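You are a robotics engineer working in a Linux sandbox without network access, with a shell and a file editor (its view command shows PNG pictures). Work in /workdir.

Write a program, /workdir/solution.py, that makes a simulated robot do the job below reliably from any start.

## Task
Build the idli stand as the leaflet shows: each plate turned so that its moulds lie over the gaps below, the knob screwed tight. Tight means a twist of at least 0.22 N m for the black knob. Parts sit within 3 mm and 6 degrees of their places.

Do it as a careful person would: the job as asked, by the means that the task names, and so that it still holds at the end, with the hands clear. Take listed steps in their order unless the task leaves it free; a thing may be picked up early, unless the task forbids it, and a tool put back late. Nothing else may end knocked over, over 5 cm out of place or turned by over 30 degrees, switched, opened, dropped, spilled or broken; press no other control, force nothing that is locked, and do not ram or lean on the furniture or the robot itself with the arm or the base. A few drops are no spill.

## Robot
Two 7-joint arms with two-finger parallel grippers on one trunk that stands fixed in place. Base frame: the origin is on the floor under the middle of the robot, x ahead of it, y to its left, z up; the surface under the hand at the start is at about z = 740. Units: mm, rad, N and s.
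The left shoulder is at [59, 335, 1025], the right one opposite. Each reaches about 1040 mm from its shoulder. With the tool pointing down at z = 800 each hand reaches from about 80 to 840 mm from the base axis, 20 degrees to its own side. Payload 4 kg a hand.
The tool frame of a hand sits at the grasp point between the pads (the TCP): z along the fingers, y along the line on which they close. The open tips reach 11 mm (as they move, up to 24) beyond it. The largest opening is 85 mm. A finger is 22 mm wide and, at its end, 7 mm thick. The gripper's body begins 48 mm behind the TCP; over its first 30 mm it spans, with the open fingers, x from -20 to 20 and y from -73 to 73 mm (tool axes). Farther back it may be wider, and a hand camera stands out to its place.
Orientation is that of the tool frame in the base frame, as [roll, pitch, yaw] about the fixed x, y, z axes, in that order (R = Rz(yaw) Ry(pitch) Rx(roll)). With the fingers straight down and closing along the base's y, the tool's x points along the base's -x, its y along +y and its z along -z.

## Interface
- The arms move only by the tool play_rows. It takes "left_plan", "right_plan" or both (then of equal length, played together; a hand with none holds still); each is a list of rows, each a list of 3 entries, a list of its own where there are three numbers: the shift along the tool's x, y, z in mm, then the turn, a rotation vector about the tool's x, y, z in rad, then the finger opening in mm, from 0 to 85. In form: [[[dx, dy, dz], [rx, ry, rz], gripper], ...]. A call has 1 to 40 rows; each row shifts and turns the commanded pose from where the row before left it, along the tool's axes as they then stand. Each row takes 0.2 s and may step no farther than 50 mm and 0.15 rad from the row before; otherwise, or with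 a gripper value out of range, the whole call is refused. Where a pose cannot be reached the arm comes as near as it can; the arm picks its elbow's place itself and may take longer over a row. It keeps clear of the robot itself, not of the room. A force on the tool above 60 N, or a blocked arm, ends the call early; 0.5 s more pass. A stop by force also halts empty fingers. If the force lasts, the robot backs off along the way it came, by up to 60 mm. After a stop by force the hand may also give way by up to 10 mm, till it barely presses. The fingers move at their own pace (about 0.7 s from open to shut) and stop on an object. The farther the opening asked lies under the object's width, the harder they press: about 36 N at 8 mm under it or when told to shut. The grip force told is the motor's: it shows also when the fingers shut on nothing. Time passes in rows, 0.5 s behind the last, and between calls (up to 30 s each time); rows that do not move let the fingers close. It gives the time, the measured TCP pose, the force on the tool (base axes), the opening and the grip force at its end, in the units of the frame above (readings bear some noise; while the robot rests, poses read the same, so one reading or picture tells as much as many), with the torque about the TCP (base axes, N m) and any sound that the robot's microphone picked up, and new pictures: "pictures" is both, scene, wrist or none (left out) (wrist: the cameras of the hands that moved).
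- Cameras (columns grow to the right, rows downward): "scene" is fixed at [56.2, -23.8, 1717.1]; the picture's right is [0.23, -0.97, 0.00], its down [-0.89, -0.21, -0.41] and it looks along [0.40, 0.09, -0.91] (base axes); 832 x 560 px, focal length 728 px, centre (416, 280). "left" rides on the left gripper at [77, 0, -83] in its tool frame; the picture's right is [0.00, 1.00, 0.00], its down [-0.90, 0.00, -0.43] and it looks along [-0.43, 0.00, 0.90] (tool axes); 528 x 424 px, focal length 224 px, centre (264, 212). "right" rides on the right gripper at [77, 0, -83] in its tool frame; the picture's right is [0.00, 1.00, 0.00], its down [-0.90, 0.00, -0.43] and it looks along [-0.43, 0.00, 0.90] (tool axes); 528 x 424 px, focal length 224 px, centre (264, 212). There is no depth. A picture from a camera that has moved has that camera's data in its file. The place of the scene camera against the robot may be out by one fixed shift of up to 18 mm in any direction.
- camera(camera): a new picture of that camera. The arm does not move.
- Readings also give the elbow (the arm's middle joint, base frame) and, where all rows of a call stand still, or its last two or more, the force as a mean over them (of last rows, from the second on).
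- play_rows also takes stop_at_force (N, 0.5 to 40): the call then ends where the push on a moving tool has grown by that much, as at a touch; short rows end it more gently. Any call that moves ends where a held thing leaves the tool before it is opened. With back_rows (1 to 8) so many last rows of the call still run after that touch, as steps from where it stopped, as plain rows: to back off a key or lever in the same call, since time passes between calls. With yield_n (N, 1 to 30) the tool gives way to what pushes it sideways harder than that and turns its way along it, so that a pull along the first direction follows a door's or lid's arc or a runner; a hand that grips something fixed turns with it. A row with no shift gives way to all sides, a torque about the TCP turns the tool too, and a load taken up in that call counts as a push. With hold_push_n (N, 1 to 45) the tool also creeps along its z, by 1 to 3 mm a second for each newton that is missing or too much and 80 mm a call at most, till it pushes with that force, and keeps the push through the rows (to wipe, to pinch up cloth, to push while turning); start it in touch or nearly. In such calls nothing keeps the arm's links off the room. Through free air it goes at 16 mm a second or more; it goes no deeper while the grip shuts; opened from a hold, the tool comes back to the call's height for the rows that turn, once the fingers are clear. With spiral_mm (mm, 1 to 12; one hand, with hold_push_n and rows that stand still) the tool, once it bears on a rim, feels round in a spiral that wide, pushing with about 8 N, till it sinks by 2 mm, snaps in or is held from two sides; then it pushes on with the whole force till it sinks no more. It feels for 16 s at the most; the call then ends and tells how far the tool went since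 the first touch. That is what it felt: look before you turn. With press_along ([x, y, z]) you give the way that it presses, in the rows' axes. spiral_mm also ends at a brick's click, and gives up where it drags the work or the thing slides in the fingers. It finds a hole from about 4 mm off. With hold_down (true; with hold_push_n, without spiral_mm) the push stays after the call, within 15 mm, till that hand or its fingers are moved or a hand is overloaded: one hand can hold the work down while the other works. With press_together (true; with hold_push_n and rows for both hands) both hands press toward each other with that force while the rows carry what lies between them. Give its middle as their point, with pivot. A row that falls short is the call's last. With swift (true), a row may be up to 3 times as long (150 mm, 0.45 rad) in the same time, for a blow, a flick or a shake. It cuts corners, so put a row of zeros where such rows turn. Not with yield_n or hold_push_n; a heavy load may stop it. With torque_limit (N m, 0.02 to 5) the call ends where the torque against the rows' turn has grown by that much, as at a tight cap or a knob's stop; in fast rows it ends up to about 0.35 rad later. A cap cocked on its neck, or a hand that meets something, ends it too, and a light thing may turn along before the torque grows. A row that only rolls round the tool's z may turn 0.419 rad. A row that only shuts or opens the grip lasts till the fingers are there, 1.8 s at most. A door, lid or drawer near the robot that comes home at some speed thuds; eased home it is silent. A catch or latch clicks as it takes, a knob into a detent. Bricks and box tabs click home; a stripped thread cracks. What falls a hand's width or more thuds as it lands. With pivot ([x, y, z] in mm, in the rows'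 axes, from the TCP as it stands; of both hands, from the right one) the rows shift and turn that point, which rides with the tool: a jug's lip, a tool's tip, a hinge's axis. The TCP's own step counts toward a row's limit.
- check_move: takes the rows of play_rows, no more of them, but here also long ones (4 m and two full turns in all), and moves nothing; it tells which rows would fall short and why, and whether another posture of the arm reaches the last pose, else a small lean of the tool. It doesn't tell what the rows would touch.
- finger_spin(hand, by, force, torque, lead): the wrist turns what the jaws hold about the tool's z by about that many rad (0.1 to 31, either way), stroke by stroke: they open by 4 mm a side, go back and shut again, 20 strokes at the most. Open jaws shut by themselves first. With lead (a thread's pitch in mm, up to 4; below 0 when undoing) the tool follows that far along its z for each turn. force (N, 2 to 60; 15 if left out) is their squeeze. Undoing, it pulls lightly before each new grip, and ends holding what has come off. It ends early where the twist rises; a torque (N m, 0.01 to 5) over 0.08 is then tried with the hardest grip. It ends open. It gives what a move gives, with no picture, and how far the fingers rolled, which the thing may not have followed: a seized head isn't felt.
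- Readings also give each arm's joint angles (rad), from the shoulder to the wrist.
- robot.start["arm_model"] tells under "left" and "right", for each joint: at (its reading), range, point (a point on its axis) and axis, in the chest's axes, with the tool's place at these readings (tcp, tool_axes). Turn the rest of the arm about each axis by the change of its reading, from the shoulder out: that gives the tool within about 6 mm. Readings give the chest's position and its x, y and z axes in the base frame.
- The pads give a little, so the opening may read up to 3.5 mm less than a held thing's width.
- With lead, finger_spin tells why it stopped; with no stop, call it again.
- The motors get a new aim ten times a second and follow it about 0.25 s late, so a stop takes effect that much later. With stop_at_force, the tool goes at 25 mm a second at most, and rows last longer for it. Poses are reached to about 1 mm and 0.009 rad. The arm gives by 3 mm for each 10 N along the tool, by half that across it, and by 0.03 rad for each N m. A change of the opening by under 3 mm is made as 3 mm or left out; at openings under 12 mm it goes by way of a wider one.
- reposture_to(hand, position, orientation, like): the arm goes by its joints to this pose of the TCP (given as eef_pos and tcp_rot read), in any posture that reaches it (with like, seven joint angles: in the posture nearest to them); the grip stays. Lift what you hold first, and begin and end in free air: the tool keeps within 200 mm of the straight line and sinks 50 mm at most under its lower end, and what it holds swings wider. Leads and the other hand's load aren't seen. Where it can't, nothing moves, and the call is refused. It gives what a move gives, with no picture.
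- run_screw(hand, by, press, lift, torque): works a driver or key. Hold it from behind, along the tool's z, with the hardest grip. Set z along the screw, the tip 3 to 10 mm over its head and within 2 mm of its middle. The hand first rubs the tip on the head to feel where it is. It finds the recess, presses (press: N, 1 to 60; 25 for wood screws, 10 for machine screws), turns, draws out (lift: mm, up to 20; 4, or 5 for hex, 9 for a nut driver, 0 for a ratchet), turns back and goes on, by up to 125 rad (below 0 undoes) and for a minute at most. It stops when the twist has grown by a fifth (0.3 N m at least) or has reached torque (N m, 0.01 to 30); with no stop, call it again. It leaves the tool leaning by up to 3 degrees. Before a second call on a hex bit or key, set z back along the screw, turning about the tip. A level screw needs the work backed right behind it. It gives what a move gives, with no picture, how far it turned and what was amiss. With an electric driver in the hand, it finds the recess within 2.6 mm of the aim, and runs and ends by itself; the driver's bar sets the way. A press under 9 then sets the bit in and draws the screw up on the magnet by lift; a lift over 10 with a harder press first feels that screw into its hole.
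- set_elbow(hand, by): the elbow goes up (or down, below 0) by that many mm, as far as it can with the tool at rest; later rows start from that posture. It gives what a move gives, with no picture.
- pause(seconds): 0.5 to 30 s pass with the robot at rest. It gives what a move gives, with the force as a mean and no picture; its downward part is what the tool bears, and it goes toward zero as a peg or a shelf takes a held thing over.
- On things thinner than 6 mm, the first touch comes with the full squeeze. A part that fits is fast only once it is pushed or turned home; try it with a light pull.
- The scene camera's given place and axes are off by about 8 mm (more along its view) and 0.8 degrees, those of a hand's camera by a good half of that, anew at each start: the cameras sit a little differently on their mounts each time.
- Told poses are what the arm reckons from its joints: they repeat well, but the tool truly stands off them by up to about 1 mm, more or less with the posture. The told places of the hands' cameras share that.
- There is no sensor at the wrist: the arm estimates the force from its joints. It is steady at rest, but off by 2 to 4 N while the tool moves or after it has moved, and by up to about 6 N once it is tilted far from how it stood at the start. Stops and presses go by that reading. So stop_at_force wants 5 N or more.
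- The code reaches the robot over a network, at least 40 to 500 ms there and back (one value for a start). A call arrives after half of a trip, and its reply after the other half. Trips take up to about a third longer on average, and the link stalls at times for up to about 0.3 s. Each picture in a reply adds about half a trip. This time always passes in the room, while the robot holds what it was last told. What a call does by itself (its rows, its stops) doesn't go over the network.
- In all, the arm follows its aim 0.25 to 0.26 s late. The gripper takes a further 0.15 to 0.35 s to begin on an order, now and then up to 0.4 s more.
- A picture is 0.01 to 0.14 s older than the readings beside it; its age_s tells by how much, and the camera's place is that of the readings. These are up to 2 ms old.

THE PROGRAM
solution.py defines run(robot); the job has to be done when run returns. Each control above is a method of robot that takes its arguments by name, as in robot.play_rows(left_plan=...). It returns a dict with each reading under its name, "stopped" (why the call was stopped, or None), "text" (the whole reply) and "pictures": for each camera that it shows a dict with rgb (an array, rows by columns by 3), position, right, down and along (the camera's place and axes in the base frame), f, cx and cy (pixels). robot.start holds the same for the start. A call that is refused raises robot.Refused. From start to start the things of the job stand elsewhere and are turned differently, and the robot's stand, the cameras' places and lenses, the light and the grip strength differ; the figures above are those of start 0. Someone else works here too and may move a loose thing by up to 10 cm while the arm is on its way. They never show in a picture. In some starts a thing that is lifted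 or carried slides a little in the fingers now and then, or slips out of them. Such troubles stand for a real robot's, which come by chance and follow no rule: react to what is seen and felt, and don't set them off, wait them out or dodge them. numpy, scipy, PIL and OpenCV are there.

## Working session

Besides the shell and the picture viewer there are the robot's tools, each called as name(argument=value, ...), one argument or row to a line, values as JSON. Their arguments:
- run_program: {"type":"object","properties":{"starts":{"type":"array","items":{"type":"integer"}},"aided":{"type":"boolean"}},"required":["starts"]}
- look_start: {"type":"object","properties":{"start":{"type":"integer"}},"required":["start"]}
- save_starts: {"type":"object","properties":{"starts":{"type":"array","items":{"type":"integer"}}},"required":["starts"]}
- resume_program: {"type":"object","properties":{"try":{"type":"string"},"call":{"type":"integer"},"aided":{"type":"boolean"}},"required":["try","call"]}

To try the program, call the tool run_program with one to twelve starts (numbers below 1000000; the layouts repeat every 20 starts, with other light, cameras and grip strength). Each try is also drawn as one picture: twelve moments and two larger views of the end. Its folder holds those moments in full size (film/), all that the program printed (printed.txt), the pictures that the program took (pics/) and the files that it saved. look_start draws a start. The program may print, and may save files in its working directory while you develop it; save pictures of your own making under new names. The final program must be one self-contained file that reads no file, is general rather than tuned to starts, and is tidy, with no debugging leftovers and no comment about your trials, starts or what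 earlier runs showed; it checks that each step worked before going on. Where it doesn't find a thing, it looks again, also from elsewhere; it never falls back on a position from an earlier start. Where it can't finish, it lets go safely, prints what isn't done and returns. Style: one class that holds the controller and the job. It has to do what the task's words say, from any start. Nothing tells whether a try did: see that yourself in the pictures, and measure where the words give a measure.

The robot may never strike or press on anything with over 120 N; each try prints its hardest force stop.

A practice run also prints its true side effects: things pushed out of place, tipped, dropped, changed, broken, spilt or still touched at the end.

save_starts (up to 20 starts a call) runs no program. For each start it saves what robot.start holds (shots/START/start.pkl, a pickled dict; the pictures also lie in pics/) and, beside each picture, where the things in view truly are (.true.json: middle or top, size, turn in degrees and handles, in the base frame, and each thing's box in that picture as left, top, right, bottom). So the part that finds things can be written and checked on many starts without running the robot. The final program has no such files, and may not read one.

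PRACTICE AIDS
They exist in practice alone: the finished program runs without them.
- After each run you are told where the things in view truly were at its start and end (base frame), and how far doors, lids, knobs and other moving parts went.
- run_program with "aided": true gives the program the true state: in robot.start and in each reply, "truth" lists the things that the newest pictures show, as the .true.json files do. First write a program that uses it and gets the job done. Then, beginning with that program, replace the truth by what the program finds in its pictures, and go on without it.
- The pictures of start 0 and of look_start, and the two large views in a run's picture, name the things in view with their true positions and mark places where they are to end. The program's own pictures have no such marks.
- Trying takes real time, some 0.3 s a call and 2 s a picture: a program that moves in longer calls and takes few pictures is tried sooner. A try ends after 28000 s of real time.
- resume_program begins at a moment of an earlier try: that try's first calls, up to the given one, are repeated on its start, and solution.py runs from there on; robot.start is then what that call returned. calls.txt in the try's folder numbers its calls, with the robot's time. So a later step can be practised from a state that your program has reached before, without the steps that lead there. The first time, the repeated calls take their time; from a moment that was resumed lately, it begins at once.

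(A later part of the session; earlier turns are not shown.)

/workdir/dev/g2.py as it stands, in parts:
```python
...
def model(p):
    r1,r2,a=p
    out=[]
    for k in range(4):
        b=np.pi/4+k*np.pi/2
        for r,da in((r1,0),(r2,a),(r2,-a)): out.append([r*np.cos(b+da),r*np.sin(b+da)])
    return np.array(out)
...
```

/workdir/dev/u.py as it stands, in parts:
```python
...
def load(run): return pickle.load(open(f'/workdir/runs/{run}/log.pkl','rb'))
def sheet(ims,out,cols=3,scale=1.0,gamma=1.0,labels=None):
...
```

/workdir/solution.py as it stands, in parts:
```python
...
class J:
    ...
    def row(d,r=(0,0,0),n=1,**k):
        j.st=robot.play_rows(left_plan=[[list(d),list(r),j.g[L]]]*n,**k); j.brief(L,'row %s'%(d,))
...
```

```bash
cd /workdir/dev; cat > kin.py <<'E'
import numpy as np,pickle,re
from scipy.spatial.transform import Rotation as Rot
def rodr(a,t):
    K=np.array([[0,-a[2],a[1]],[a[2],0,-a[0]],[-a[1],a[0],0]]); return np.eye(3)+np.sin(t)*K+(1-np.cos(t))*K@K
class Arm:
    def __init__(s,st,h):
        m=st['arm_model'][h]; o=np.array(st['chest position'])
        s.at=np.array(m['at']); s.lim=np.array(m['range']); s.pt=np.array(m['point'])+o; s.ax=np.array(m['axis']); s.ax/=np.linalg.norm(s.ax,axis=1)[:,None]
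        s.tcp=np.array(m['tcp'])+o; s.R0=np.array(m['tool_axes']).T
    def fk(s,q):
        R=np.eye(3);t=np.zeros(3);P=[];A=[]
        for i in range(7):
            p=R@s.pt[i]+t;a=R@s.ax[i];P.append(p);A.append(a)
            M=rodr(a,q[i]-s.at[i]); R=M@R; t=M@(t-p)+p
        return R@s.tcp+t,R@s.R0,np.array(P),np.array(A)
    def step(s,q,p,R,W=None,bias=None,its=3):
        for _ in range(its):
            x,Q,P,A=s.fk(q)
            e=np.r_[(p-x)/1000,Rot.from_matrix(R@Q.T).as_rotvec()]
            J=np.r_[np.cross(A,(x-P)/1000).T,A.T]
            Wi=np.eye(7) if W is None else np.diag(W)
            Jp=Wi@J.T@np.linalg.inv(J@Wi@J.T+1e-5*np.eye(6))
            dq=Jp@e
            if bias is not None and _==0: dq+=(np.eye(7)-Jp@J)@bias(q)
            q=np.clip(q+dq,s.lim[:,0],s.lim[:,1])
        return q
    def line(s,q,p,R,**k):
        p0,R0,_,_=s.fk(q); rv=Rot.from_matrix(R0.T@R).as_rotvec()
        n=int(max(np.linalg.norm(p-p0)/20,np.linalg.norm(rv)/0.07))+1
        for i in range(1,n+1): q=s.step(q,p0+(p-p0)*i/n,R0@Rot.from_rotvec(rv*i/n).as_matrix(),**k)
        return q
if __name__=='__main__':
    st=pickle.load(open('../shots/0/start.pkl','rb'))
    np.set_printoptions(precision=2,suppress=True,linewidth=200)
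    for h in('left',):
      a=Arm(st,h); q=a.at.copy()
      for L in open('../runs/004_start0/printed.txt'):
        if not L.startswith('go') or h not in L: continue
        b=re.findall(r'\[([^\]]*)\]',L); f=lambda t:np.array([float(v) for v in t.replace(',',' ').split()])
        p=f(b[1]);R=Rot.from_euler('xyz',f(b[2])).as_matrix();qq=f(b[5])
        q1=a.line(q,p,R)
        print(p,f(b[2]),qq,'pred err',q1-qq,'fk',np.linalg.norm(a.fk(qq)[0]-p).round(1)); q=qq
E
python3 kin.py
```

```text
[332.9 220.5 900. ] [-3.14  0.   -3.14] [-0.29  0.28 -0.81  2.18  0.29  0.79  2.44] pred err [ 0.   -0.    0.01  0.   -0.   -0.    0.  ] fk 0.5
[333.1 221.4 829.4] [-3.14 -0.    3.14] [-0.12  0.45 -0.64  2.28  0.52  0.55  2.22] pred err [ 0. -0.  0. -0. -0. -0.  0.] fk 0.8
[332.3 220.7 790.2] [-3.14 -0.   -3.14] [ 0.    0.54 -0.5   2.33  0.67  0.41  2.08] pred err [-0.  0. -0. -0. -0.  0.  0.] fk 0.6
[333.5 221.5 800.7] [ 3.14  0.   -2.13] [ 0.18  0.47 -0.25  2.32  0.3   0.39  1.45] pred err [-0.01  0.   -0.01 -0.    0.01  0.   -0.01] fk 0.5
[333.4 221.2 799.3] [-3.14 -0.   -1.14] [ 0.38  0.45  0.    2.33 -0.01  0.36  0.77] pred err [ 0.01 -0.    0.01  0.   -0.02 -0.    0.02] fk 0.3
[332.6 220.9 810.2] [-3.14  0.3  -2.14] [0.81 0.46 0.15 2.35 0.58 0.43 0.93] pred err [-0.01 -0.   -0.01 -0.    0.01  0.01 -0.01] fk 0.3
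[333.2 220.7 810.3] [-3.11  0.41 -2.6 ] [ 0.5   0.48 -0.38  2.53  1.53  0.57  0.3 ] pred err [ 0.85  0.04  1.13  0.   -0.23 -0.54  0.32] fk 0.2
[333.1 220.4 810.3] [-3.11  0.42 -2.62] [ 0.3   0.55 -0.66  2.53  1.54  0.73  0.28] pred err [ 0.21 -0.07  0.28  0.    0.01 -0.16  0.01] fk 0.4
[332.8 221.3 800.3] [-3.14  0.    2.34] [-0.48  1.1  -1.46  2.31  1.27  1.18  2.2 ] pred err [ 0.15 -0.4   0.47  0.   -0.25 -0.5   0.3 ] fk 0.9
[333.4 221.1 811.1] [3.14 0.28 2.34] [-0.66  1.04 -1.5   2.53  1.58  0.97  2.01] pred err [ 0.    0.05 -0.05 -0.   -0.01  0.07 -0.  ] fk 0.7
[333.8 220.6 850.4] [-3.13  0.    2.65] [-0.55  0.92 -1.51  2.25  1.06  1.13  2.07] pred err [ 0.  0. -0. -0.  0.  0. -0.] fk 0.6
[399.5  78.6 848.9] [3.13 0.   3.14] [-0.08  0.93 -1.25  1.85  0.99  1.16  1.61] pred err [ 0.  0. -0. -0. -0.  0.  0.] fk 0.3
[399.2  79.1 790.1] [-3.14  0.    3.14] [-0.04  1.01 -1.15  1.9   1.1   1.04  1.53] pred err [-0.    0.01 -0.01 -0.    0.01  0.01 -0.  ] fk 0.4
[459.9   6.8 800. ] [ 3.14 -0.01 -3.14] [ 0.11  1.1  -1.14  1.55  1.05  1.19  1.69] pred err [ 0. -0.  0.  0. -0. -0.  0.] fk 0.4
[450.1   7.  940.4] [-3.14 -0.    3.14] [ 0.08  0.91 -1.28  1.43  0.86  1.43  1.79] pred err [ 0.  0. -0. -0.  0.  0.  0.] fk 0.4
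[508.7 -12.4 938.6] [ 3.14 -0.    3.14] [ 0.16  1.   -1.24  1.18  0.92  1.52  1.92] pred err [ 0.   -0.    0.01 -0.   -0.01 -0.    0.  ] fk 0.6
[550.2 -13.1 939.4] [-3.14 -0.    3.14] [ 0.19  1.04 -1.2   1.02  0.93  1.57  2.03] pred err [-0.    0.   -0.01 -0.    0.01  0.   -0.  ] fk 0.4
[549.5 -11.9 890.6] [ 3.14  0.   -3.14] [ 0.17  1.09 -1.19  1.11  0.98  1.48  1.98] pred err [ 0.   -0.    0.01 -0.   -0.01 -0.    0.  ] fk 0.5
[550.6 -11.8 960.1] [ 3.14  0.   -3.14] [ 0.2   1.01 -1.21  0.98  0.92  1.61  2.05] pred err [-0.    0.01 -0.02 -0.    0.01  0.01 -0.01] fk 1.1
[478.9  -0.1 960.2] [3.14 0.6  2.64] [-0.11  0.71 -1.34  1.97  1.45  0.92  1.72] pred err [ 0.01 -0.02  0.02 -0.   -0.01 -0.02  0.01] fk 0.6
[490.    0.  899.7] [3.14 1.   2.64] [ 0.06  0.95 -1.1   2.35  2.43  1.27  0.88] pred err [ 0.01 -0.02  0.02 -0.    0.   -0.02 -0.02] fk 0.2
[509.8 -11.8 910.5] [-3.14  1.1   2.64] [ 0.09  0.99 -1.05  2.34  2.56  1.36  0.84] pred err [-0.    0.   -0.   -0.   -0.   -0.    0.01] fk 0.5
[470.4   9.8 910.3] [-3.13  0.7   2.65] [-0.01  0.69 -1.11  2.17  1.86  0.78  1.27] pred err [-0.03  0.05 -0.07 -0.   -0.    0.06  0.02] fk 0.2
[469.   10.4 809.9] [-3.14  0.7   2.64] [ 0.1   0.96 -0.97  2.24  2.23  0.98  0.99] pred err [-0.01  0.01 -0.01  0.   -0.    0.01  0.01] fk 0.4
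[469.6   9.  969.8] [3.14 0.7  2.64] [-0.09  0.54 -1.19  2.09  1.56  0.72  1.54] pred err [ 0.02 -0.02  0.03  0.   -0.01 -0.02  0.  ] fk 0.1
[ 448.1  250.4 1000. ] [-3.14  0.   -3.14] [-0.66  0.71 -1.49  1.69  0.71  1.43  2.21] pred err [ 0.   -0.05  0.07  0.   -0.05 -0.04  0.05] fk 0.5
[451.1 109.6 999.5] [ 3.14 -0.   -3.14] [-0.2   0.74 -1.34  1.51  0.72  1.46  1.99] pred err [ 0. -0.  0. -0. -0.  0.  0.] fk 0.4
[450.  109.9 929.8] [ 3.14 -0.   -3.14] [-0.19  0.81 -1.28  1.65  0.81  1.31  1.91] pred err [ 0.   -0.    0.01 -0.   -0.01 -0.    0.  ] fk 0.5
[ 449.6  110.4 1000.6] [-3.13 -0.   -1.58] [-0.08  0.53 -0.94  1.54  0.44  1.29  0.67] pred err [-0.01  0.   -0.01 -0.    0.01  0.01 -0.01] fk 0.7
```

```bash
cd /workdir; df -h . | tail -1; free -g | head -2; cat > dev/p_head.py <<'E'
"""Build the idli stand: four times a spacer sleeve and a plate, then the washer and the knob.

Lengths are in mm, angles in rad.  A hand pose is [x, y, z, yaw, lean]: the TCP, the turn about the
vertical, and how far the hand leans over to its camera's side.  Parts that go far down the rod are
held with a leaning hand, so that the rod passes beside the palm and nothing has to be let fall.
"""
from types import SimpleNamespace

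import cv2
import numpy as np
from scipy import ndimage
from scipy.optimize import least_squares
from scipy.spatial.transform import Rotation

HANDS = ("left", "right")
SIDE = {"left": 1.0, "right": -1.0}
E
cat > dev/p_geo.py <<'E'

# ---------------------------------------------------------------------------------- hand and arm

PAD_HALF = 11.0
EASY_POSTURE = np.array([-0.14, 0.52, -0.75, 1.39, 0.35, 1.37, 2.53])


def wrap(angle, period=2 * np.pi):
    return (angle + period / 2) % period - period / 2


def heading(angle):
    return np.stack([np.cos(angle), np.sin(angle), np.zeros_like(angle)], -1)


def tool_axes(yaw, lean):
    """The tool's axes, as columns, for one or many poses."""
    yaw, lean = np.broadcast_arrays(np.asarray(yaw, float), np.asarray(lean, float))
    ahead, up = heading(yaw), np.array([0.0, 0.0, 1.0])
    cos, sin = np.cos(lean)[..., None], np.sin(lean)[..., None]
    return np.stack([-ahead * cos - up * sin, heading(yaw + np.pi / 2), ahead * sin - up * cos], -1)


def tip_reach(opening):
    """How far the fingertips stand beyond the TCP; they swing on links 57 mm long."""
    return np.sqrt(57.0 ** 2 - (opening / 2 - 5.5) ** 2) - 32.5


def pose_for(point, in_hand, yaw, lean):
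    """The pose that puts the tool's point in_hand on a point of the room."""
    return np.r_[point - tool_axes(yaw, lean) @ in_hand, yaw, lean]


def raised(pose, by):
    return pose + np.array([0, 0, by, 0, 0])


def hand_boxes(opening):
    """Boxes round the hand, as lowest and highest corner in the tool frame."""
    tip, inner = tip_reach(opening), opening / 2
    boxes = [[(-20, -45, -104), (20, 45, -48)], [(-38, -40, -140), (38, 40, -104)],
             [(-48, -48, -330), (48, 48, -140)], [(40, -46, -200), (82, 46, -135)],
             [(-55, -20, -120), (-27, 20, -82)], [(60, -16, -118), (99, 16, -79)]]
    for half, outer, back, front in ((PAD_HALF, inner + 13, tip - 40, tip),
                                     (19, inner + 26, tip - 52, tip - 36), (19, 72, -83, tip - 52)):
        boxes += [[(-half, inner, back), (half, outer, front)], [(-half, -outer, back), (half, -inner, front)]]
    return np.array(boxes, float)


def clearance(pose, opening, points):
    """The least distance from the hand to any of the points."""
    local = ((points - pose[:3]) @ tool_axes(pose[3], pose[4]))[:, None]
    boxes = hand_boxes(opening)
    outside = np.maximum(np.maximum(boxes[:, 0] - local, local - boxes[:, 1]), 0)
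    return np.sqrt((outside ** 2).sum(-1).min())


def ring(centre, radius, count):
    return np.asarray(centre, float) + radius * heading(np.arange(count) * 2 * np.pi / count)


def column(xy, radius, bottom, top):
    """Points all over the side of an upright cylinder."""
    count = int(np.clip(radius, 8, 64))
    return np.vstack([ring([xy[0], xy[1], z], radius, count) for z in np.arange(top, bottom - 1e-6, -8.0)])


def arm_chain(model, angles):
    """For rows of joint angles: the TCP, the tool's axes, and each joint's place and axis."""
    turn, shift = np.tile(np.eye(3), (len(angles), 1, 1)), np.zeros((len(angles), 3))
    places, axes = [], []
    for point, axis, change in zip(model.point, model.axis, (angles - model.at).T):
        places.append(turn @ point + shift)
        axes.append(turn @ axis)
        cross = np.cross(np.eye(3), axis)
        turn = turn @ (np.eye(3) + np.sin(change)[:, None, None] * cross
                       + (1 - np.cos(change))[:, None, None] * (cross @ cross))
        shift = places[-1] - turn @ point
    return turn @ model.tcp + shift, turn @ model.tool, np.stack(places, 1), np.stack(axes, 1)


def arm_follow(model, angles, paths, other_arm):
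    """Follow many paths of poses as the arm would, with the least joint motion.

    Returns the last joint angles and each path's strain: 0 is easy, 1 or more is not to be tried.
    """
    angles = np.tile(angles, (len(paths), 1))
    strain = np.zeros(len(paths))
    for start, end in zip(paths.swapaxes(0, 1)[:-1], paths.swapaxes(0, 1)[1:]):
        steps = int(np.abs((end - start) / [30, 30, 30, 0.12, 0.08]).max()) + 1
        for share in np.linspace(0, 1, steps + 1)[1:]:
            pose = start + share * (end - start)
            goal = tool_axes(pose[:, 3], pose[:, 4])
            for _ in range(2):
                tcp, tool, places, axes = arm_chain(model, angles)
                miss = np.c_[(pose[:, :3] - tcp) / 300, np.cross(tool, goal, axis=1).sum(2) / 2]
                jac = np.concatenate([np.cross(axes, tcp[:, None] - places) / 300, axes], 2)
                gram = jac.swapaxes(1, 2) @ jac
                angles = angles + (jac @ np.linalg.solve(gram + 1e-4 * np.eye(6), miss[..., None]))[..., 0]
            room = np.minimum(angles - model.range[:, 0], model.range[:, 1] - angles).min(1)
            agility = np.sqrt(np.abs(np.linalg.eigvalsh(gram)[:, 0]))
            apart = np.linalg.norm(arm_points(tcp, places)[:, :, None] - other_arm, axis=-1).min((1, 2))
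            strain = np.max([strain, (0.45 - room) / 0.38, (0.3 - agility) / 0.26, (240 - apart) / 90,
                             (1200 - places[:, 3, 2]) / 180, np.linalg.norm(miss, axis=1) / 0.02], axis=0)
    return angles, strain


def arm_points(tcp, places):
    """Points along the arm from the shoulder to the TCP."""
    joints = np.stack([places[:, 1], places[:, 3], places[:, 5], tcp], 1)
    return np.concatenate([joints[:, :-1] * (1 - s) + joints[:, 1:] * s for s in (0.25, 0.5, 0.75, 1)], 1)
E
cat > dev/p_motion.py <<'E'


class IdliStand:
    """The controller and the job."""

    def __init__(self, robot):
        self.robot = robot
        self.state = robot.start
        self.models = {hand: self.arm_model(hand) for hand in HANDS}
        self.opening = {hand: 85.0 for hand in HANDS}
        self.aim, self.aim_axes = {}, {}
        for hand in HANDS:
            self.aim[hand] = np.zeros(5)
            self.adopt_pose(hand)

    # ------------------------------------------------------------------------------------ motion

    def arm_model(self, hand):
        told, chest = self.state["arm_model"][hand], np.array(self.state["chest position"])
        axis = np.array(told["axis"])
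        return SimpleNamespace(at=np.array(told["at"]), range=np.array(told["range"]),
                               point=np.array(told["point"]) + chest, tcp=np.array(told["tcp"]) + chest,
                               axis=axis / np.linalg.norm(axis, axis=1)[:, None], tool=np.array(told["tool_axes"]).T)

    def measured(self, hand):
        return (np.array(self.state[hand + "_eef_pos"], float),
                Rotation.from_euler("xyz", self.state[hand + "_tcp_rot"]).as_matrix())

    def joints(self, hand):
        return np.array(self.state[hand + "_joint angles"], float)

    def adopt_pose(self, hand):
        """Take the measured pose for the commanded one."""
        tcp, axes = self.measured(hand)
        yaw = np.arctan2(-axes[0, 1], axes[1, 1])
        yaw = self.aim[hand][3] + wrap(yaw - self.aim[hand][3])
        self.aim[hand], self.aim_axes[hand] = np.r_[tcp, yaw, np.arctan2(-axes[2, 0], -axes[2, 2])], axes

    def rows_through(self, hand, poses, step):
        """The rows that lead through the poses, and the pose after each row."""
        rows, passed = [], []
        here, axes = self.aim[hand], self.aim_axes[hand]
        for pose in poses:
            start, change = here, pose - here
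            count = int(max(np.linalg.norm(change[:3]) / step, np.linalg.norm(change[3:]) / 0.125)) + 1
            for share in np.linspace(0, 1, count + 1)[1:]:
                there = start + share * change
                goal = tool_axes(there[3], there[4])
                rows.append([(axes.T @ (there - here)[:3]).tolist(),
                             Rotation.from_matrix(axes.T @ goal).as_rotvec().tolist(), float(self.opening[hand])])
                passed.append(there)
                here, axes = there, goal
        return rows, passed

    def move(self, hand, *poses, step=40.0, **options):
        """Go through the poses in straight lines.  False if the arm was stopped or fell short."""
        rows, passed = self.rows_through(hand, poses, step)
        for first in range(0, len(rows), 40):
            self.state = self.robot.play_rows(**{hand + "_plan": rows[first:first + 40]}, **options)
            self.aim[hand] = passed[first:first + 40][-1]
            self.aim_axes[hand] = tool_axes(*self.aim[hand][3:])
            if self.state["stopped"] or "out of reach" in self.state["text"]:
                self.adopt_pose(hand)
                return False
        return True

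    def grip(self, hand, opening):
        """Drive the fingers to an opening; gives the opening that they reach."""
        self.opening[hand] = float(opening)
        self.state = self.robot.play_rows(**{hand + "_plan": [[[0, 0, 0], [0, 0, 0], float(opening)]]})
        return self.state[hand + "_finger_gap"]

    def other_arm(self, hand):
        other = HANDS[hand == "left"]
        tcp, _, places, _ = arm_chain(self.models[other], self.joints(other)[None])
        return arm_points(tcp, places)[0]

    def strains(self, hand, paths):
        paths = np.array([[self.aim[hand], *path] for path in paths])
        return arm_follow(self.models[hand], self.joints(hand), paths, self.other_arm(hand))[1]
E
cat > dev/p_dbg.py <<'E'


# ---- development wrapper
import pickle as _pk, sys as _sys, time as _tm
class _Log:
    def __init__(s, robot):
        s._r = robot; s.Refused = robot.Refused; s.start = robot.start; s.log = [('start', {}, s._pack(robot.start), [])]
    def _pack(s, r):
        r = dict(r); r['pictures'] = {k: dict(v, rgb=cv2.imencode('.png', v['rgb'])[1].tobytes()) for k, v in (r.get('pictures') or {}).items()}
        return r
    def __getattr__(s, n):
        f = getattr(s._r, n)
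        def call(**k):
            fr = _sys._getframe(1); st = []
            while fr and fr.f_code.co_name != 'run': st.append(fr.f_code.co_name); fr = fr.f_back
            r = f(**k); s.log.append((n, k, s._pack(r), st[::-1])); return r
        return call
_run = run
def run(robot):
    w = _Log(robot)
    try: _run(w)
    finally: _pk.dump(w.log, open('log.pkl', 'wb'))
E
cat > dev/t1.py <<'E'

    def say(self, hand, tag):
        t = self.state
        print(tag, hand, t['clock'], 'aim', np.round(self.aim[hand], 2).tolist(), 'at', t[hand+'_eef_pos'], 'F', t[hand+'_ft_force'], 'T', t[hand+'_ft_torque'], 'gap', t[hand+'_finger_gap'], t[hand+'_grasp_force'],
              [l[:200] for l in t['text'].split('\n') if not l.startswith(('left_', 'right_', 'chest', 'clock', 'left joints', 'right joints'))])

    def pic(self, cam):
        r = self.robot.camera(camera=cam)
        if 'truth' in r: self.truth = r['truth']
        return r

    def park(self, hand, S):
        s = SIDE[hand]
        self.move(hand, np.r_[self.aim[hand][:2], 1000, self.aim[hand][3:]], np.array([S[0]-40, S[1]+s*350, 1000, -s*0.4, 0.2]))

    def test(self):
        S = np.array([508.5, -12.5]); T = 740
        jobs = [('left','s',(410,94),0),('left','p',(550,231),74),('left','s',(354,79),0),('left','p',(332.5,221),105),
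                ('right','s',(341,-10),0),('right','p',(532,-213),132),('right','s',(243,7),0),('right','p',(316,-232),-91),('right','w',(385.5,7.5),0),('right','k',(362,-89),0)]
        top = 751.; last = None; cur = None
        for hand, kind, xy, yaw in jobs:
            s = SIDE[hand]; other = HANDS[hand == 'left']
            if cur != hand: self.park(other, S); cur = hand
            self.opening[hand] = 85
            self.move(hand, np.r_[self.aim[hand][:2], 980, self.aim[hand][3:]], np.r_[np.r_[S, 950]-45*heading(np.array(s*.4)), s*.4, .35]); self.pic(hand); self.pic(other)
            width, corner, hgt, under = {'s':(18,4,22,0),'p':(22,15.3,24.6,13),'w':(26,.7,5,0),'k':(34,12,31,0)}[kind]
            op = width+16
            rod = column(S, 4, T, 907)
            cands = []
            for lean in (0, .35, .5, .61):
                off = 11 if lean == 0 else 4
                R = tool_axes(0, lean); ih = np.array([11, 0, tip_reach(width)]) + R.T@np.array([off, 0, -corner])
                seat = pose_for(np.r_[S, top-under], ih, 0, lean)
                c = clearance(seat, op, rod)
                if c < 5: continue
                for g in np.arange(-1, 2.6, .15)*s:
                    for p in (np.arange(-.6, 2, .3)*s if kind != 'p' or last is None else g+wrap(last+np.pi/4-np.radians(yaw), np.pi/2)+np.pi/2*np.arange(-1, 2)):
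                        G = pose_for(np.r_[xy, T], ih, g, lean)
                        if clearance(G, op, column(S, 80, T, max(top, 760)) if last is not None else rod) < 8: continue
                        cands.append([raised(G, 195), G, raised(G, 195), pose_for(np.r_[S, 935], ih, p, lean), pose_for(np.r_[S, top-under], ih, p, lean)])
                if cands: break
            cands = np.array(cands); st = self.strains(hand, cands)
            k = np.argmin(st+0.05*abs(cands[:, 0, 3]-cands[:, 3, 3])); A, G, _, B, P = cands[k]
            print('PLAN', kind, len(cands), st[k].round(2), (st < 1).mean().round(2), G.round(2), P.round(2), c)
            self.move(hand, A, raised(G, 45)); self.pic(hand)
            self.grip(hand, op)
            self.move(hand, raised(G, 6)); self.move(hand, G, step=3, stop_at_force=6); self.say(hand, 'down'); self.pic(hand)
            self.grip(hand, 0); self.say(hand, 'shut'); self.pic(hand)
            self.move(hand, raised(G, 30), step=10); self.say(hand, 'lift'); self.pic(hand)
            self.move(hand, A, B); self.say(hand, 'over'); self.pic(hand); self.pic(other)
            if kind == 'p': last = np.radians(yaw)+P[3]-G[3]
            tip = B.copy(); tip[2] += 907-under-935
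            self.move(hand, raised(tip, 4)); self.say(hand, 'tip')
            if kind == 'k': break
            ok = self.move(hand, raised(P, -4), step=5, stop_at_force=6); self.say(hand, 'seat %.1f' % (self.aim[hand][2]-P[2])); self.pic(hand); self.pic(other)
            top = top+self.aim[hand][2]-P[2]+hgt-under; print('top', top)
            self.grip(hand, op); self.move(hand, B); self.say(hand, 'clear')
            print([(t['name'], t['centre'], t['yaw'], t['tilt']) for t in self.truth if np.hypot(*(np.array(t['centre'][:2])-S)) < 30])
        self.move(hand, raised(tip, -15), step=2, stop_at_force=6); self.say(hand, 'knob on %.1f' % (self.aim[hand][2]-tip[2])); self.pic(hand); self.pic(other)
        for i in range(4):
            self.state = self.robot.finger_spin(hand=hand, by=25, lead=1.0, torque=0.35); self.adopt_pose(hand); self.say(hand, 'spin'); self.pic(hand); self.pic(other)
            print([(t['name'], t['centre'], t['yaw'], t['tilt']) for t in self.truth if np.hypot(*(np.array(t['centre'][:2])-S)) < 30])
        self.grip(hand, 60); self.move(hand, raised(self.aim[hand], 60)); self.pic(hand); self.pic('scene')


def run(robot):
    IdliStand(robot).test()
E
cd dev; cat p_head.py p_geo.py p_motion.py t1.py p_dbg.py > ../solution.py
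```

```text
/dev/vda        252G  1.5G   80G   2% /
               total        used        free      shared  buff/cache   available
Mem:               3           0           3           0           0           3
```

run_program(
  starts=[0],
  aided=true,
)

```text
start 0: the program ran to its end; ended at 507 s after 236 calls; force stops 0; side effects: none; picture: runs/006_start0/film.png
truly, at the start (base frame, mm): idli stand foot middle [509.0, -12.0, 823.0], turned -93.0 degrees; spacer sleeve middle [341.0, -10.0, 751.0], turned 113.0 degrees; idli plate middle [333.0, 221.0, 752.0], turned 105.0 degrees; spacer sleeve middle [354.0, 79.0, 751.0], turned 94.0 degrees; idli plate middle [316.0, -232.0, 752.0], turned -91.0 degrees; spacer sleeve middle [410.0, 94.0, 751.0], turned -153.0 degrees; idli plate middle [550.0, 231.0, 752.0], turned 74.0 degrees; spacer sleeve middle [243.0, 7.0, 751.0], turned -111.0 degrees; idli plate middle [532.0, -213.0, 752.0], turned 132.0 degrees; red washer middle [386.0, 7.0, 742.0], turned -23.0 degrees; black knob middle [362.0, -89.0, 755.0], turned 169.0 degrees; chilli chutney middle [480.0, -431.0, 757.0], turned -65.0 degrees; samosa middle [400.0, -430.0, 757.0], turned 21.0 degrees; leaflet middle [787.0, 8.0, 873.0], turned -96.0 degrees; steel tray middle [395.0, -470.0, 745.0], turned 90.0 degrees; samosa middle [315.0, -431.0, 757.0], turned 7.0 degrees
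truly, at the end (base frame, mm): idli stand foot middle [501.0, -15.0, 823.0], turned 49.0 degrees; idli plate middle [501.0, -16.0, 808.0], turned -127.0 degrees; idli plate middle [502.0, -15.0, 876.0], turned 44.0 degrees; idli plate middle [502.0, -15.0, 774.0], turned -173.0 degrees; idli plate middle [501.0, -15.0, 842.0], turned -84.0 degrees; red washer middle [502.0, -15.0, 891.0], turned 138.0 degrees; black knob middle [501.0, -15.0, 909.0], turned -67.0 degrees; spice tin lid middle [465.0, 490.0, 756.0], turned 90.0 degrees; leaflet middle [787.0, 8.0, 873.0], turned -96.0 degrees; fennel cup middle [290.0, 490.0, 761.0], turned 170.0 degrees; turmeric cup middle [298.0, 582.0, 761.0], turned 130.0 degrees
0), ('spacer sleeve', [501.0, -15.0, 763.0], 108.0, 0), ('idli plate', [500.0, -14.0, 774.0], 7.0, 0), ('spacer sleeve', [501.0, -14.0, 866.0], -119.0, 0), ('idli plate', [501.0, -15.0, 842.0], 97.0, 0), ('red washer', [501.0, -14.0, 892.0], -40.0, 0), ('black knob', [501.0, -14.0, 913.0], -67.0, 0)]
spin right 378.5 aim [499.9, -14.2, 932.3, 0.47, -0.01] at [499.9, -14.2, 932.3] F [1.7, 1.5, -0.8] T [-0.23, 0.14, 0.06] gap 48.9 0.1 ['fingers rolled: 12.566', 'strokes: 5']
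[('idli stand foot', [501.0, -15.0, 823.0], -132.0, 0), ('spacer sleeve', [500.0, -15.0, 832.0], 68.0, 0), ('idli plate', [501.0, -15.0, 808.0], 53.0, 0), ('spacer sleeve', [501.0, -15.0, 797.0], 35.0, 0), ('idli plate', [500.0, -15.0, 877.0], -135.0, 0), ('spacer sleeve', [501.0, -15.0, 763.0], 106.0, 0), ('idli plate', [500.0, -15.0, 774.0], 6.0, 0), ('spacer sleeve', [500.0, -15.0, 866.0], -120.0, 0), ('idli plate', [500.0, -15.0, 842.0], 96.0, 0), ('red washer', [500.0, -15.0, 892.0], -41.0, 0), ('black knob', [501.0, -15.0, 911.0], -67.0, 0)]
spin right 440.5 aim [499.5, -15.4, 931.1, 0.47, -0.01] at [499.5, -15.4, 931.1] F [1.8, 1.3, -2.3] T [-0.23, 0.28, -0.02] gap 48.9 0.1 ['fingers rolled: 12.566', 'strokes: 5']
[('idli stand foot', [500.0, -16.0, 823.0], 39.0, 0), ('spacer sleeve', [501.0, -16.0, 831.0], -121.0, 0), ('idli plate', [501.0, -16.0, 808.0], -136.0, 0), ('spacer sleeve', [500.0, -16.0, 797.0], -154.0, 0), ('idli plate', [501.0, -16.0, 876.0], 35.0, 0), ('spacer sleeve', [500.0, -16.0, 763.0], -82.0, 0), ('idli plate', [501.0, -16.0, 774.0], 177.0, 0), ('spacer sleeve', [501.0, -16.0, 866.0], 51.0, 0), ('idli plate', [501.0, -16.0, 842.0], -93.0, 0), ('red washer', [501.0, -16.0, 891.0], 129.0, 0), ('black knob', [500.0, -16.0, 909.0], -68.0, 0)]
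spin right 503.1 aim [499.6, -15.3, 932.0, 0.48, -0.01] at [499.6, -15.3, 932.0] F [0.8, 1.8, -0.7] T [-0.31, 0.11, 0.09] gap 48.9 0.1 ['fingers rolled: 12.566', 'strokes: 5']
[('idli stand foot', [501.0, -15.0, 823.0], 49.0, 0), ('spacer sleeve', [502.0, -15.0, 831.0], -112.0, 0), ('idli plate', [501.0, -16.0, 808.0], -127.0, 0), ('spacer sleeve', [501.0, -16.0, 797.0], -145.0, 0), ('idli plate', [502.0, -15.0, 876.0], 44.0, 0), ('spacer sleeve', [501.0, -15.0, 763.0], -73.0, 0), ('idli plate', [502.0, -15.0, 774.0], -173.0, 0), ('spacer sleeve', [502.0, -15.0, 866.0], 60.0, 0), ('idli plate', [501.0, -15.0, 842.0], -84.0, 0), ('red washer', [502.0, -15.0, 891.0], 138.0, 0), ('black knob', [501.0, -15.0, 909.0], -67.0, 0)]
```

```bash
cd /workdir; grep -v -E '^(shut|lift|over|clear)' runs/006_start0/printed.txt | sed -E "s/'spacer sleeve'/s/g; s/'idli plate'/p/g; s/'idli stand foot'/F/g; s/\.0([],])/\1/g; s/stopped in row ([0-9]+).*/STOP \1/; s/ T \[[^]]*\]//" | cut -c1-330; grep -E '^shut' runs/006_start0/printed.txt | sed -E 's/.* F/F/'
```

```text
PLAN s 180 0.16 0.47 [4.0981e+02 8.5040e+01 7.7029e+02 1.5500e+00 6.1000e-01] [ 5.0111e+02 -1.7560e+01  7.8129e+02  6.0000e-01  6.1000e-01] 7.474519050430541
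down left 12.1 aim [409.81, 85.04, 770.29, 1.55, 0.61] at [410.3, 85.1, 770.3] F [-0.4, 0.8, 1.1] gap 34.1 0.1 []
tip left 20.2 aim [501.11, -17.56, 941.29, 0.6, 0.61] at [501.5, -17.4, 941] F [-2.6, -0.6, 0] gap 16.9 36.4 []
seat 1.3 left 27.7 aim [502.8, -16.6, 782.6, 0.6, 0.61] at [502.8, -16.6, 782.6] F [-2.3, -0.6, 0.9] gap 16.9 36.1 ["STOP 33
top 774.305240891441
[(F, [511, -11, 823], -93, 0), (s, [511, -11, 763], 145, 0)]
PLAN p 216 0.2 0.36 [5.4598e+02 2.2310e+02 7.8146e+02 1.1000e+00 6.1000e-01] [ 5.0118e+02 -1.7510e+01  8.0277e+02  6.0000e-01  6.1000e-01] 7.204833756281318
down left 40.5 aim [545.98, 223.1, 781.46, 1.1, 0.61] at [546.5, 223.4, 781.6] F [-1.4, -0.9, 1.1] gap 38.5 0.1 []
tip left 49.6 aim [501.18, -17.51, 939.46, 0.6, 0.61] at [502, -16.6, 940.1] F [-2.9, -1.6, -1.3] gap 21.6 36.0 []
seat -0.2 left 56.3 aim [502.9, -16.4, 802.6, 0.6, 0.61] at [502.9, -16.4, 802.6] F [-2.6, -1.5, 1.2] gap 21.6 36.2 ["STOP 29
top 785.7350844410586
[(F, [510, -11, 823], -93, 0), (s, [511, -11, 763], 146, 0), (p, [510, -11, 774], 46, 0)]
PLAN s 180 0.21 0.43 [3.4879e+02 7.1710e+01 7.7029e+02 9.5000e-01 6.1000e-01] [ 5.0111e+02 -1.7560e+01  8.1603e+02  6.0000e-01  6.1000e-01] 10.34369896611491
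down left 69.3 aim [348.79, 71.71, 770.29, 0.95, 0.61] at [348.2, 71.1, 769.4] F [-1.9, -0.2, 0.9] gap 34.3 0.0 []
tip left 76.9 aim [501.11, -17.56, 941.29, 0.6, 0.61] at [500, -17.7, 941.3] F [-1.8, -1.9, 0] gap 17.9 35.0 []
seat 105.9 left 78.8 aim [500.8, -17.6, 921.9, 0.6, 0.61] at [500.8, -17.6, 921.9] F [-2.5, -0.8, 0.8] gap 17.9 36.0 ["STOP 6
top 913.6052408914411
[(F, [510, -11, 823], -93, 0), (s, [509, -12, 903], 74, 0), (s, [511, -11, 763], 146, 0), (p, [510, -11, 774], 46, 0)]
PLAN p 72 0.67 0.67 [ 3.3250e+02  2.2100e+02  7.7953e+02 -1.0000e-01  0.0000e+00] [ 5.0850e+02 -1.2500e+01  9.4014e+02 -3.6000e-01  0.0000e+00] 18.1738445842346
down left 91.2 aim [332.5, 221, 779.53, -0.1, 0] at [331.1, 220.4, 779.4] F [-0.8, -1.2, 1.5] gap 38.0 0.1 []
tip left 99.5 aim [508.5, -12.5, 937.53, -0.36, 0] at [507.8, -12.4, 937.7] F [-2.2, 0.4, 0.4] gap 20.3 35.6 ['heard: thud']
seat -4.0 left 100.3 aim [508.5, -12.5, 936.14, -0.36, 0] at [508.1, -13, 935.7] F [-1.9, 0.9, 0.3] gap 20.3 35.3 []
top 921.2052408914411
[(F, [510, -11, 823], -93, 0), (p, [509, -14, 909], 92, 0), (s, [511, -10, 797], 75, 0), (s, [511, -11, 763], 146, 0), (p, [510, -11, 774], 46, 0)]
PLAN s 198 0.24 1.0 [341.   -10.   768.39  -1.85   0.  ] [508.5 -12.5 949.6  -1.8   0. ] 23.244914979832615
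down right 118.0 aim [341, -10, 768.39, -1.85, 0] at [341.1, -10.3, 767.4] F [0.3, 2.5, 0.7] gap 34.3 0.0 []
tip right 125.7 aim [508.5, -12.5, 939.39, -1.8, 0] at [509.2, -11.9, 938.6] F [-1.1, 2.6, -1.2] gap 17.9 35.7 []
seat -4.0 right 126.8 aim [508.5, -12.5, 945.6, -1.8, 0] at [508.7, -12.1, 943.9] F [-0.5, 1.7, -0.7] gap 17.9 36.0 []
top 939.2052408914411
[(F, [510, -11, 823], -93, 0), (s, [509, -12, 927], 115, 0), (p, [510, -11, 808], 93, 0), (s, [511, -10, 797], 75, 0), (s, [511, -11, 763], 146, 0), (p, [510, -11, 774], 46, 0)]
PLAN p 72 0.18 0.75 [ 532.   -213.    779.53   -2.45    0.  ] [508.5  -12.5  965.74  -2.39   0.  ] 38.871751816857916
down right 142.1 aim [532, -213, 779.53, -2.45, 0] at [531.7, -213.3, 778.4] F [1.4, 1.9, 1.6] gap 38.5 0.0 []
tip right 149.6 aim [508.5, -12.5, 937.53, -2.39, 0] at [508.5, -12.2, 936.1] F [-1.2, 0.3, -4] gap 22.1 35.7 []
seat -4.0 right 151.3 aim [508.5, -12.5, 961.74, -2.39, 0] at [508.4, -12, 960.7] F [-0.1, 0.2, -2.7] gap 22.1 36.0 []
top 946.8052408914411
[(F, [510, -11, 823], -93, 0), (s, [510, -12, 832], 108, 0), (p, [510, -11, 808], 93, 0), (s, [511, -10, 797], 75, 0), (s, [511, -11, 763], 146, 0), (p, [510, -11, 774], 46, 0), (p, [509, -13, 934], 135, 0)]
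PLAN s 216 0.27 1.0 [243.     7.   768.39  -2.3    0.  ] [508.5 -12.5 975.2  -1.8   0. ] 46.715104645141764
down right 167.8 aim [243, 7, 768.39, -2.3, 0] at [243.5, 6.8, 766.6] F [0.5, 2.3, 0.5] gap 34.3 0.1 []
tip right 175.6 aim [508.5, -12.5, 939.39, -1.8, 0] at [509.5, -11.8, 938.5] F [-2.1, 0.2, -1.2] gap 16.9 36.2 []
seat -4.0 right 177.7 aim [508.5, -12.5, 971.2, -1.8, 0] at [509.1, -12.1, 969.6] F [-0.1, 4.2, -0.8] gap 16.9 36.1 []
top 964.8052408914411
[(F, [510, -11, 823], -93, 0), (s, [510, -11, 832], 108, 0), (p, [510, -11, 808], 93, 0), (s, [511, -10, 797], 75, 0), (s, [511, -11, 763], 146, 0), (p, [510, -11, 774], 46, 0), (s, [509, -13, 953], -81, 0), (p, [510, -11, 842], 136, 0)]
PLAN p 72 0.83 0.76 [ 3.1600e+02 -2.3200e+02  7.7953e+02 -5.0000e-01  0.0000e+00] [ 5.0850e+02 -1.2500e+01  9.9134e+02 -4.8000e-01  0.0000e+00] 63.2649788718125
down right 191.2 aim [316, -232, 779.53, -0.5, 0] at [316.2, -232, 779.1] F [-2, 1.4, 1.7] gap 37.7 0.1 []
tip right 199.5 aim [508.5, -12.5, 937.53, -0.48, 0] at [509.1, -12.2, 936.5] F [-1.8, 2.8, -3.4] gap 20.3 36.1 []
seat -4.0 right 202.2 aim [508.5, -12.5, 987.34, -0.48, 0] at [509.2, -11.5, 986.1] F [-1.2, 1.9, -2.3] gap 20.3 35.6 []
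top 972.4052408914412
[(F, [510, -11, 823], -93, 0), (s, [510, -11, 832], 108, 0), (p, [510, -11, 808], 93, 0), (s, [511, -10, 797], 75, 0), (p, [508, -12, 959], -95, 0), (s, [511, -11, 763], 146, 0), (p, [510, -11, 774], 46, 0), (s, [510, -11, 866], -80, 0), (p, [510, -11, 842], 136, 0)]
PLAN w 90 0.21 1.0 [ 3.8418e+02  8.8600e+00  7.6702e+02 -8.0000e-01  3.5000e-01] [ 5.0732e+02 -1.1010e+01  9.9943e+02 -9.0000e-01  3.5000e-01] 69.90979481293945
down right 215.0 aim [384.18, 8.86, 767.02, -0.8, 0.35] at [384.5, 8.8, 765.3] F [-0.8, 1.2, -0.4] gap 42.1 0.0 []
tip right 222.8 aim [507.32, -11.01, 938.02, -0.9, 0.35] at [507.5, -11.1, 936.9] F [-0.4, 2.3, 0] gap 23.9 35.9 []
seat -4.0 right 225.9 aim [507.32, -11.01, 995.43, -0.9, 0.35] at [507.5, -10.4, 994.1] F [0.1, 2.3, 0.4] gap 23.9 35.6 []
top 973.4052408914413
[(F, [511, -11, 823], -93, 0), (s, [510, -11, 832], 108, 0), (p, [510, -11, 808], 93, 0), (s, [511, -10, 797], 75, 0), (p, [510, -11, 877], -95, 0), (s, [511, -11, 763], 146, 0), (p, [510, -11, 774], 46, 0), (s, [510, -11, 866], -80, 0), (p, [510, -11, 842], 136, 0), ('red washer', [509, -12, 971], -29, 0)]
PLAN k 171 0.27 1.0 [362.   -89.   775.33  -1.7    0.  ] [ 508.5   -12.5  1008.73   -1.8     0.  ] 83.36086733395535
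down right 238.7 aim [362, -89, 775.33, -1.7, 0] at [362, -88.2, 774.1] F [0.5, 2.7, -0.6] gap 49.9 0.1 []
tip right 246.8 aim [508.5, -12.5, 946.33, -1.8, 0] at [508.8, -11.3, 945.3] F [1.1, 3.1, 0.9] gap 33.5 35.9 []
knob on -8.0 right 249.3 aim [509.9, -10.8, 934.3, -1.8, 0] at [509.9, -10.8, 934.3] F [2, 4.9, -0.2] gap 33.5 35.8 ["STOP 9
spin right 316.3 aim [501.1, -13.2, 933.1, 0.47, -0.01] at [501.1, -13.2, 933.1] F [1.3, 2.6, -0.1] gap 48.4 0.1 ['fingers rolled: 16.581', 'strokes: 6']
[(F, [501, -14, 823], -131, 0), (s, [501, -15, 832], 70, 0), (p, [501, -14, 808], 54, 0), (s, [502, -14, 797], 36, 0), (p, [501, -15, 877], -134, 0), (s, [501, -15, 763], 108, 0), (p, [500, -14, 774], 7, 0), (s, [501, -14, 866], -119, 0), (p, [501, -15, 842], 97, 0), ('red washer', [501, -14, 892], -40, 0), ('black knob', [501, 
spin right 378.5 aim [499.9, -14.2, 932.3, 0.47, -0.01] at [499.9, -14.2, 932.3] F [1.7, 1.5, -0.8] gap 48.9 0.1 ['fingers rolled: 12.566', 'strokes: 5']
[(F, [501, -15, 823], -132, 0), (s, [500, -15, 832], 68, 0), (p, [501, -15, 808], 53, 0), (s, [501, -15, 797], 35, 0), (p, [500, -15, 877], -135, 0), (s, [501, -15, 763], 106, 0), (p, [500, -15, 774], 6, 0), (s, [500, -15, 866], -120, 0), (p, [500, -15, 842], 96, 0), ('red washer', [500, -15, 892], -41, 0), ('black knob', [501, 
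spin right 440.5 aim [499.5, -15.4, 931.1, 0.47, -0.01] at [499.5, -15.4, 931.1] F [1.8, 1.3, -2.3] gap 48.9 0.1 ['fingers rolled: 12.566', 'strokes: 5']
[(F, [500, -16, 823], 39, 0), (s, [501, -16, 831], -121, 0), (p, [501, -16, 808], -136, 0), (s, [500, -16, 797], -154, 0), (p, [501, -16, 876], 35, 0), (s, [500, -16, 763], -82, 0), (p, [501, -16, 774], 177, 0), (s, [501, -16, 866], 51, 0), (p, [501, -16, 842], -93, 0), ('red washer', [501, -16, 891], 129, 0), ('black knob', [50
spin right 503.1 aim [499.6, -15.3, 932, 0.48, -0.01] at [499.6, -15.3, 932] F [0.8, 1.8, -0.7] gap 48.9 0.1 ['fingers rolled: 12.566', 'strokes: 5']
[(F, [501, -15, 823], 49, 0), (s, [502, -15, 831], -112, 0), (p, [501, -16, 808], -127, 0), (s, [501, -16, 797], -145, 0), (p, [502, -15, 876], 44, 0), (s, [501, -15, 763], -73, 0), (p, [502, -15, 774], -173, 0), (s, [502, -15, 866], 60, 0), (p, [501, -15, 842], -84, 0), ('red washer', [502, -15, 891], 138, 0), ('black knob', [5
F [-0.1, 0.7, 1.2] T [-0.12, 0.06, -0.03] gap 16.9 35.9 []
F [-1.6, -0.8, 1.1] T [-0.03, 0.12, -0.1] gap 21.6 35.3 []
F [-1.9, -0.2, 1.1] T [-0.11, 0.07, -0.29] gap 17.9 35.8 []
F [-0.3, -1.6, 1.5] T [0.09, 0.15, 0.04] gap 20.3 35.0 []
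F [0.2, 2.5, 0.8] T [-0.4, -0.02, 0.16] gap 17.9 35.3 []
F [1.8, 1.9, 1.8] T [-0.33, 0.3, 0.02] gap 22.1 35.7 []
F [0.6, 2.2, 0.5] T [-0.33, -0.04, 0.07] gap 16.9 36.1 []
F [-2.0, 1.2, 2.3] T [-0.28, -0.26, 0.01] gap 20.3 35.7 []
F [-0.3, 1.5, 0.0] T [-0.3, -0.09, 0.09] gap 23.9 36.0 []
F [0.5, 2.5, -0.2] T [-0.42, 0.05, 0.11] gap 33.5 35.8 []
```

View /workdir/runs/006_start0/film.png

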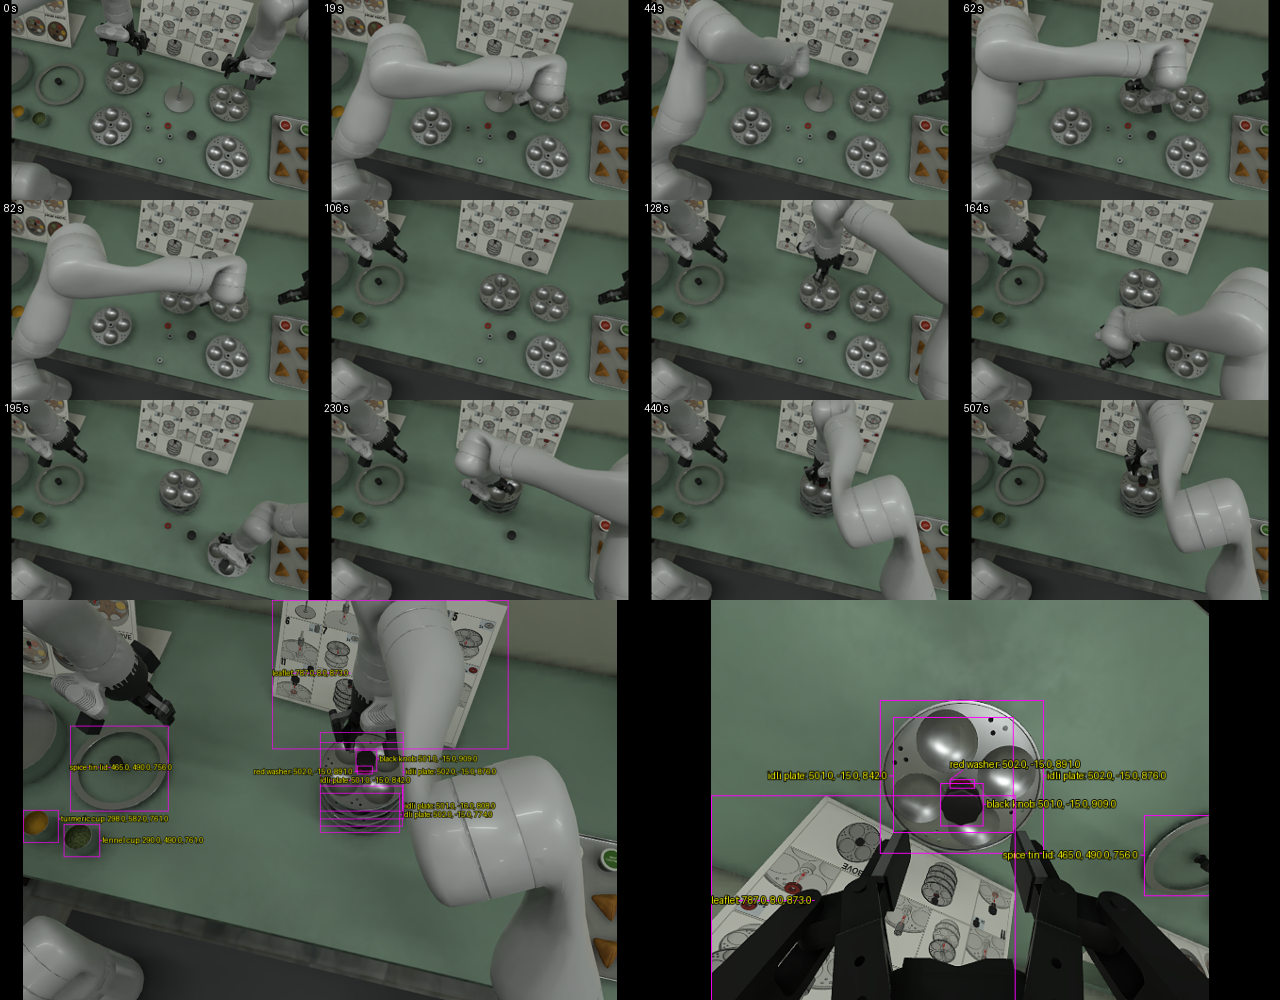

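```bash
cd /workdir/dev; cat >> u.py <<'E'
def pics(run,path=None):
    L=pickle.load(open(path or f'/workdir/runs/{run}/log.pkl','rb')); out=[]; st=L[0][2]
    for i,(n,k,r,fr) in enumerate(L):
        if 'clock' in r: st=r
        for c,P in r.get('pictures',{}).items():
            P=dict(P); P['rgb']=cv2.imdecode(np.frombuffer(P['rgb'],np.uint8),1); P.update(i=i,cam=c,st=st,fr=fr,truth=r.get('truth')); out.append(P)
    return out
E
python3 -c "
from u import *
V=pics('006_start0'); print(len(V),[(k,P['cam'][0],P['st']['clock']) for k,P in enumerate(V)][:30])
s=[5,7,9,10,11,13,15,17,19,20,21,23]
sheet([V[i]['rgb'] for i in s],'o1.png',4,0.9,0.7,s)
"
```

```text
113 [(0, 's', 0.0), (1, 'r', 0.0), (2, 'l', 0.0), (3, 'l', 4.2), (4, 'r', 4.2), (5, 'l', 8.3), (6, 'l', 12.1), (7, 'l', 13.7), (8, 'l', 15.4), (9, 'l', 18.9), (10, 'r', 18.9), (11, 'l', 27.7), (12, 'r', 27.7), (13, 'l', 33.1), (14, 'r', 33.1), (15, 'l', 36.6), (16, 'l', 40.5), (17, 'l', 42.2), (18, 'l', 43.9), (19, 'l', 48.0), (20, 'r', 48.0), (21, 'l', 56.3), (22, 'r', 56.3), (23, 'l', 62.2), (24, 'r', 62.2), (25, 'l', 65.5), (26, 'l', 69.3), (27, 'l', 70.8), (28, 'l', 72.5), (29, 'l', 75.6)]
```

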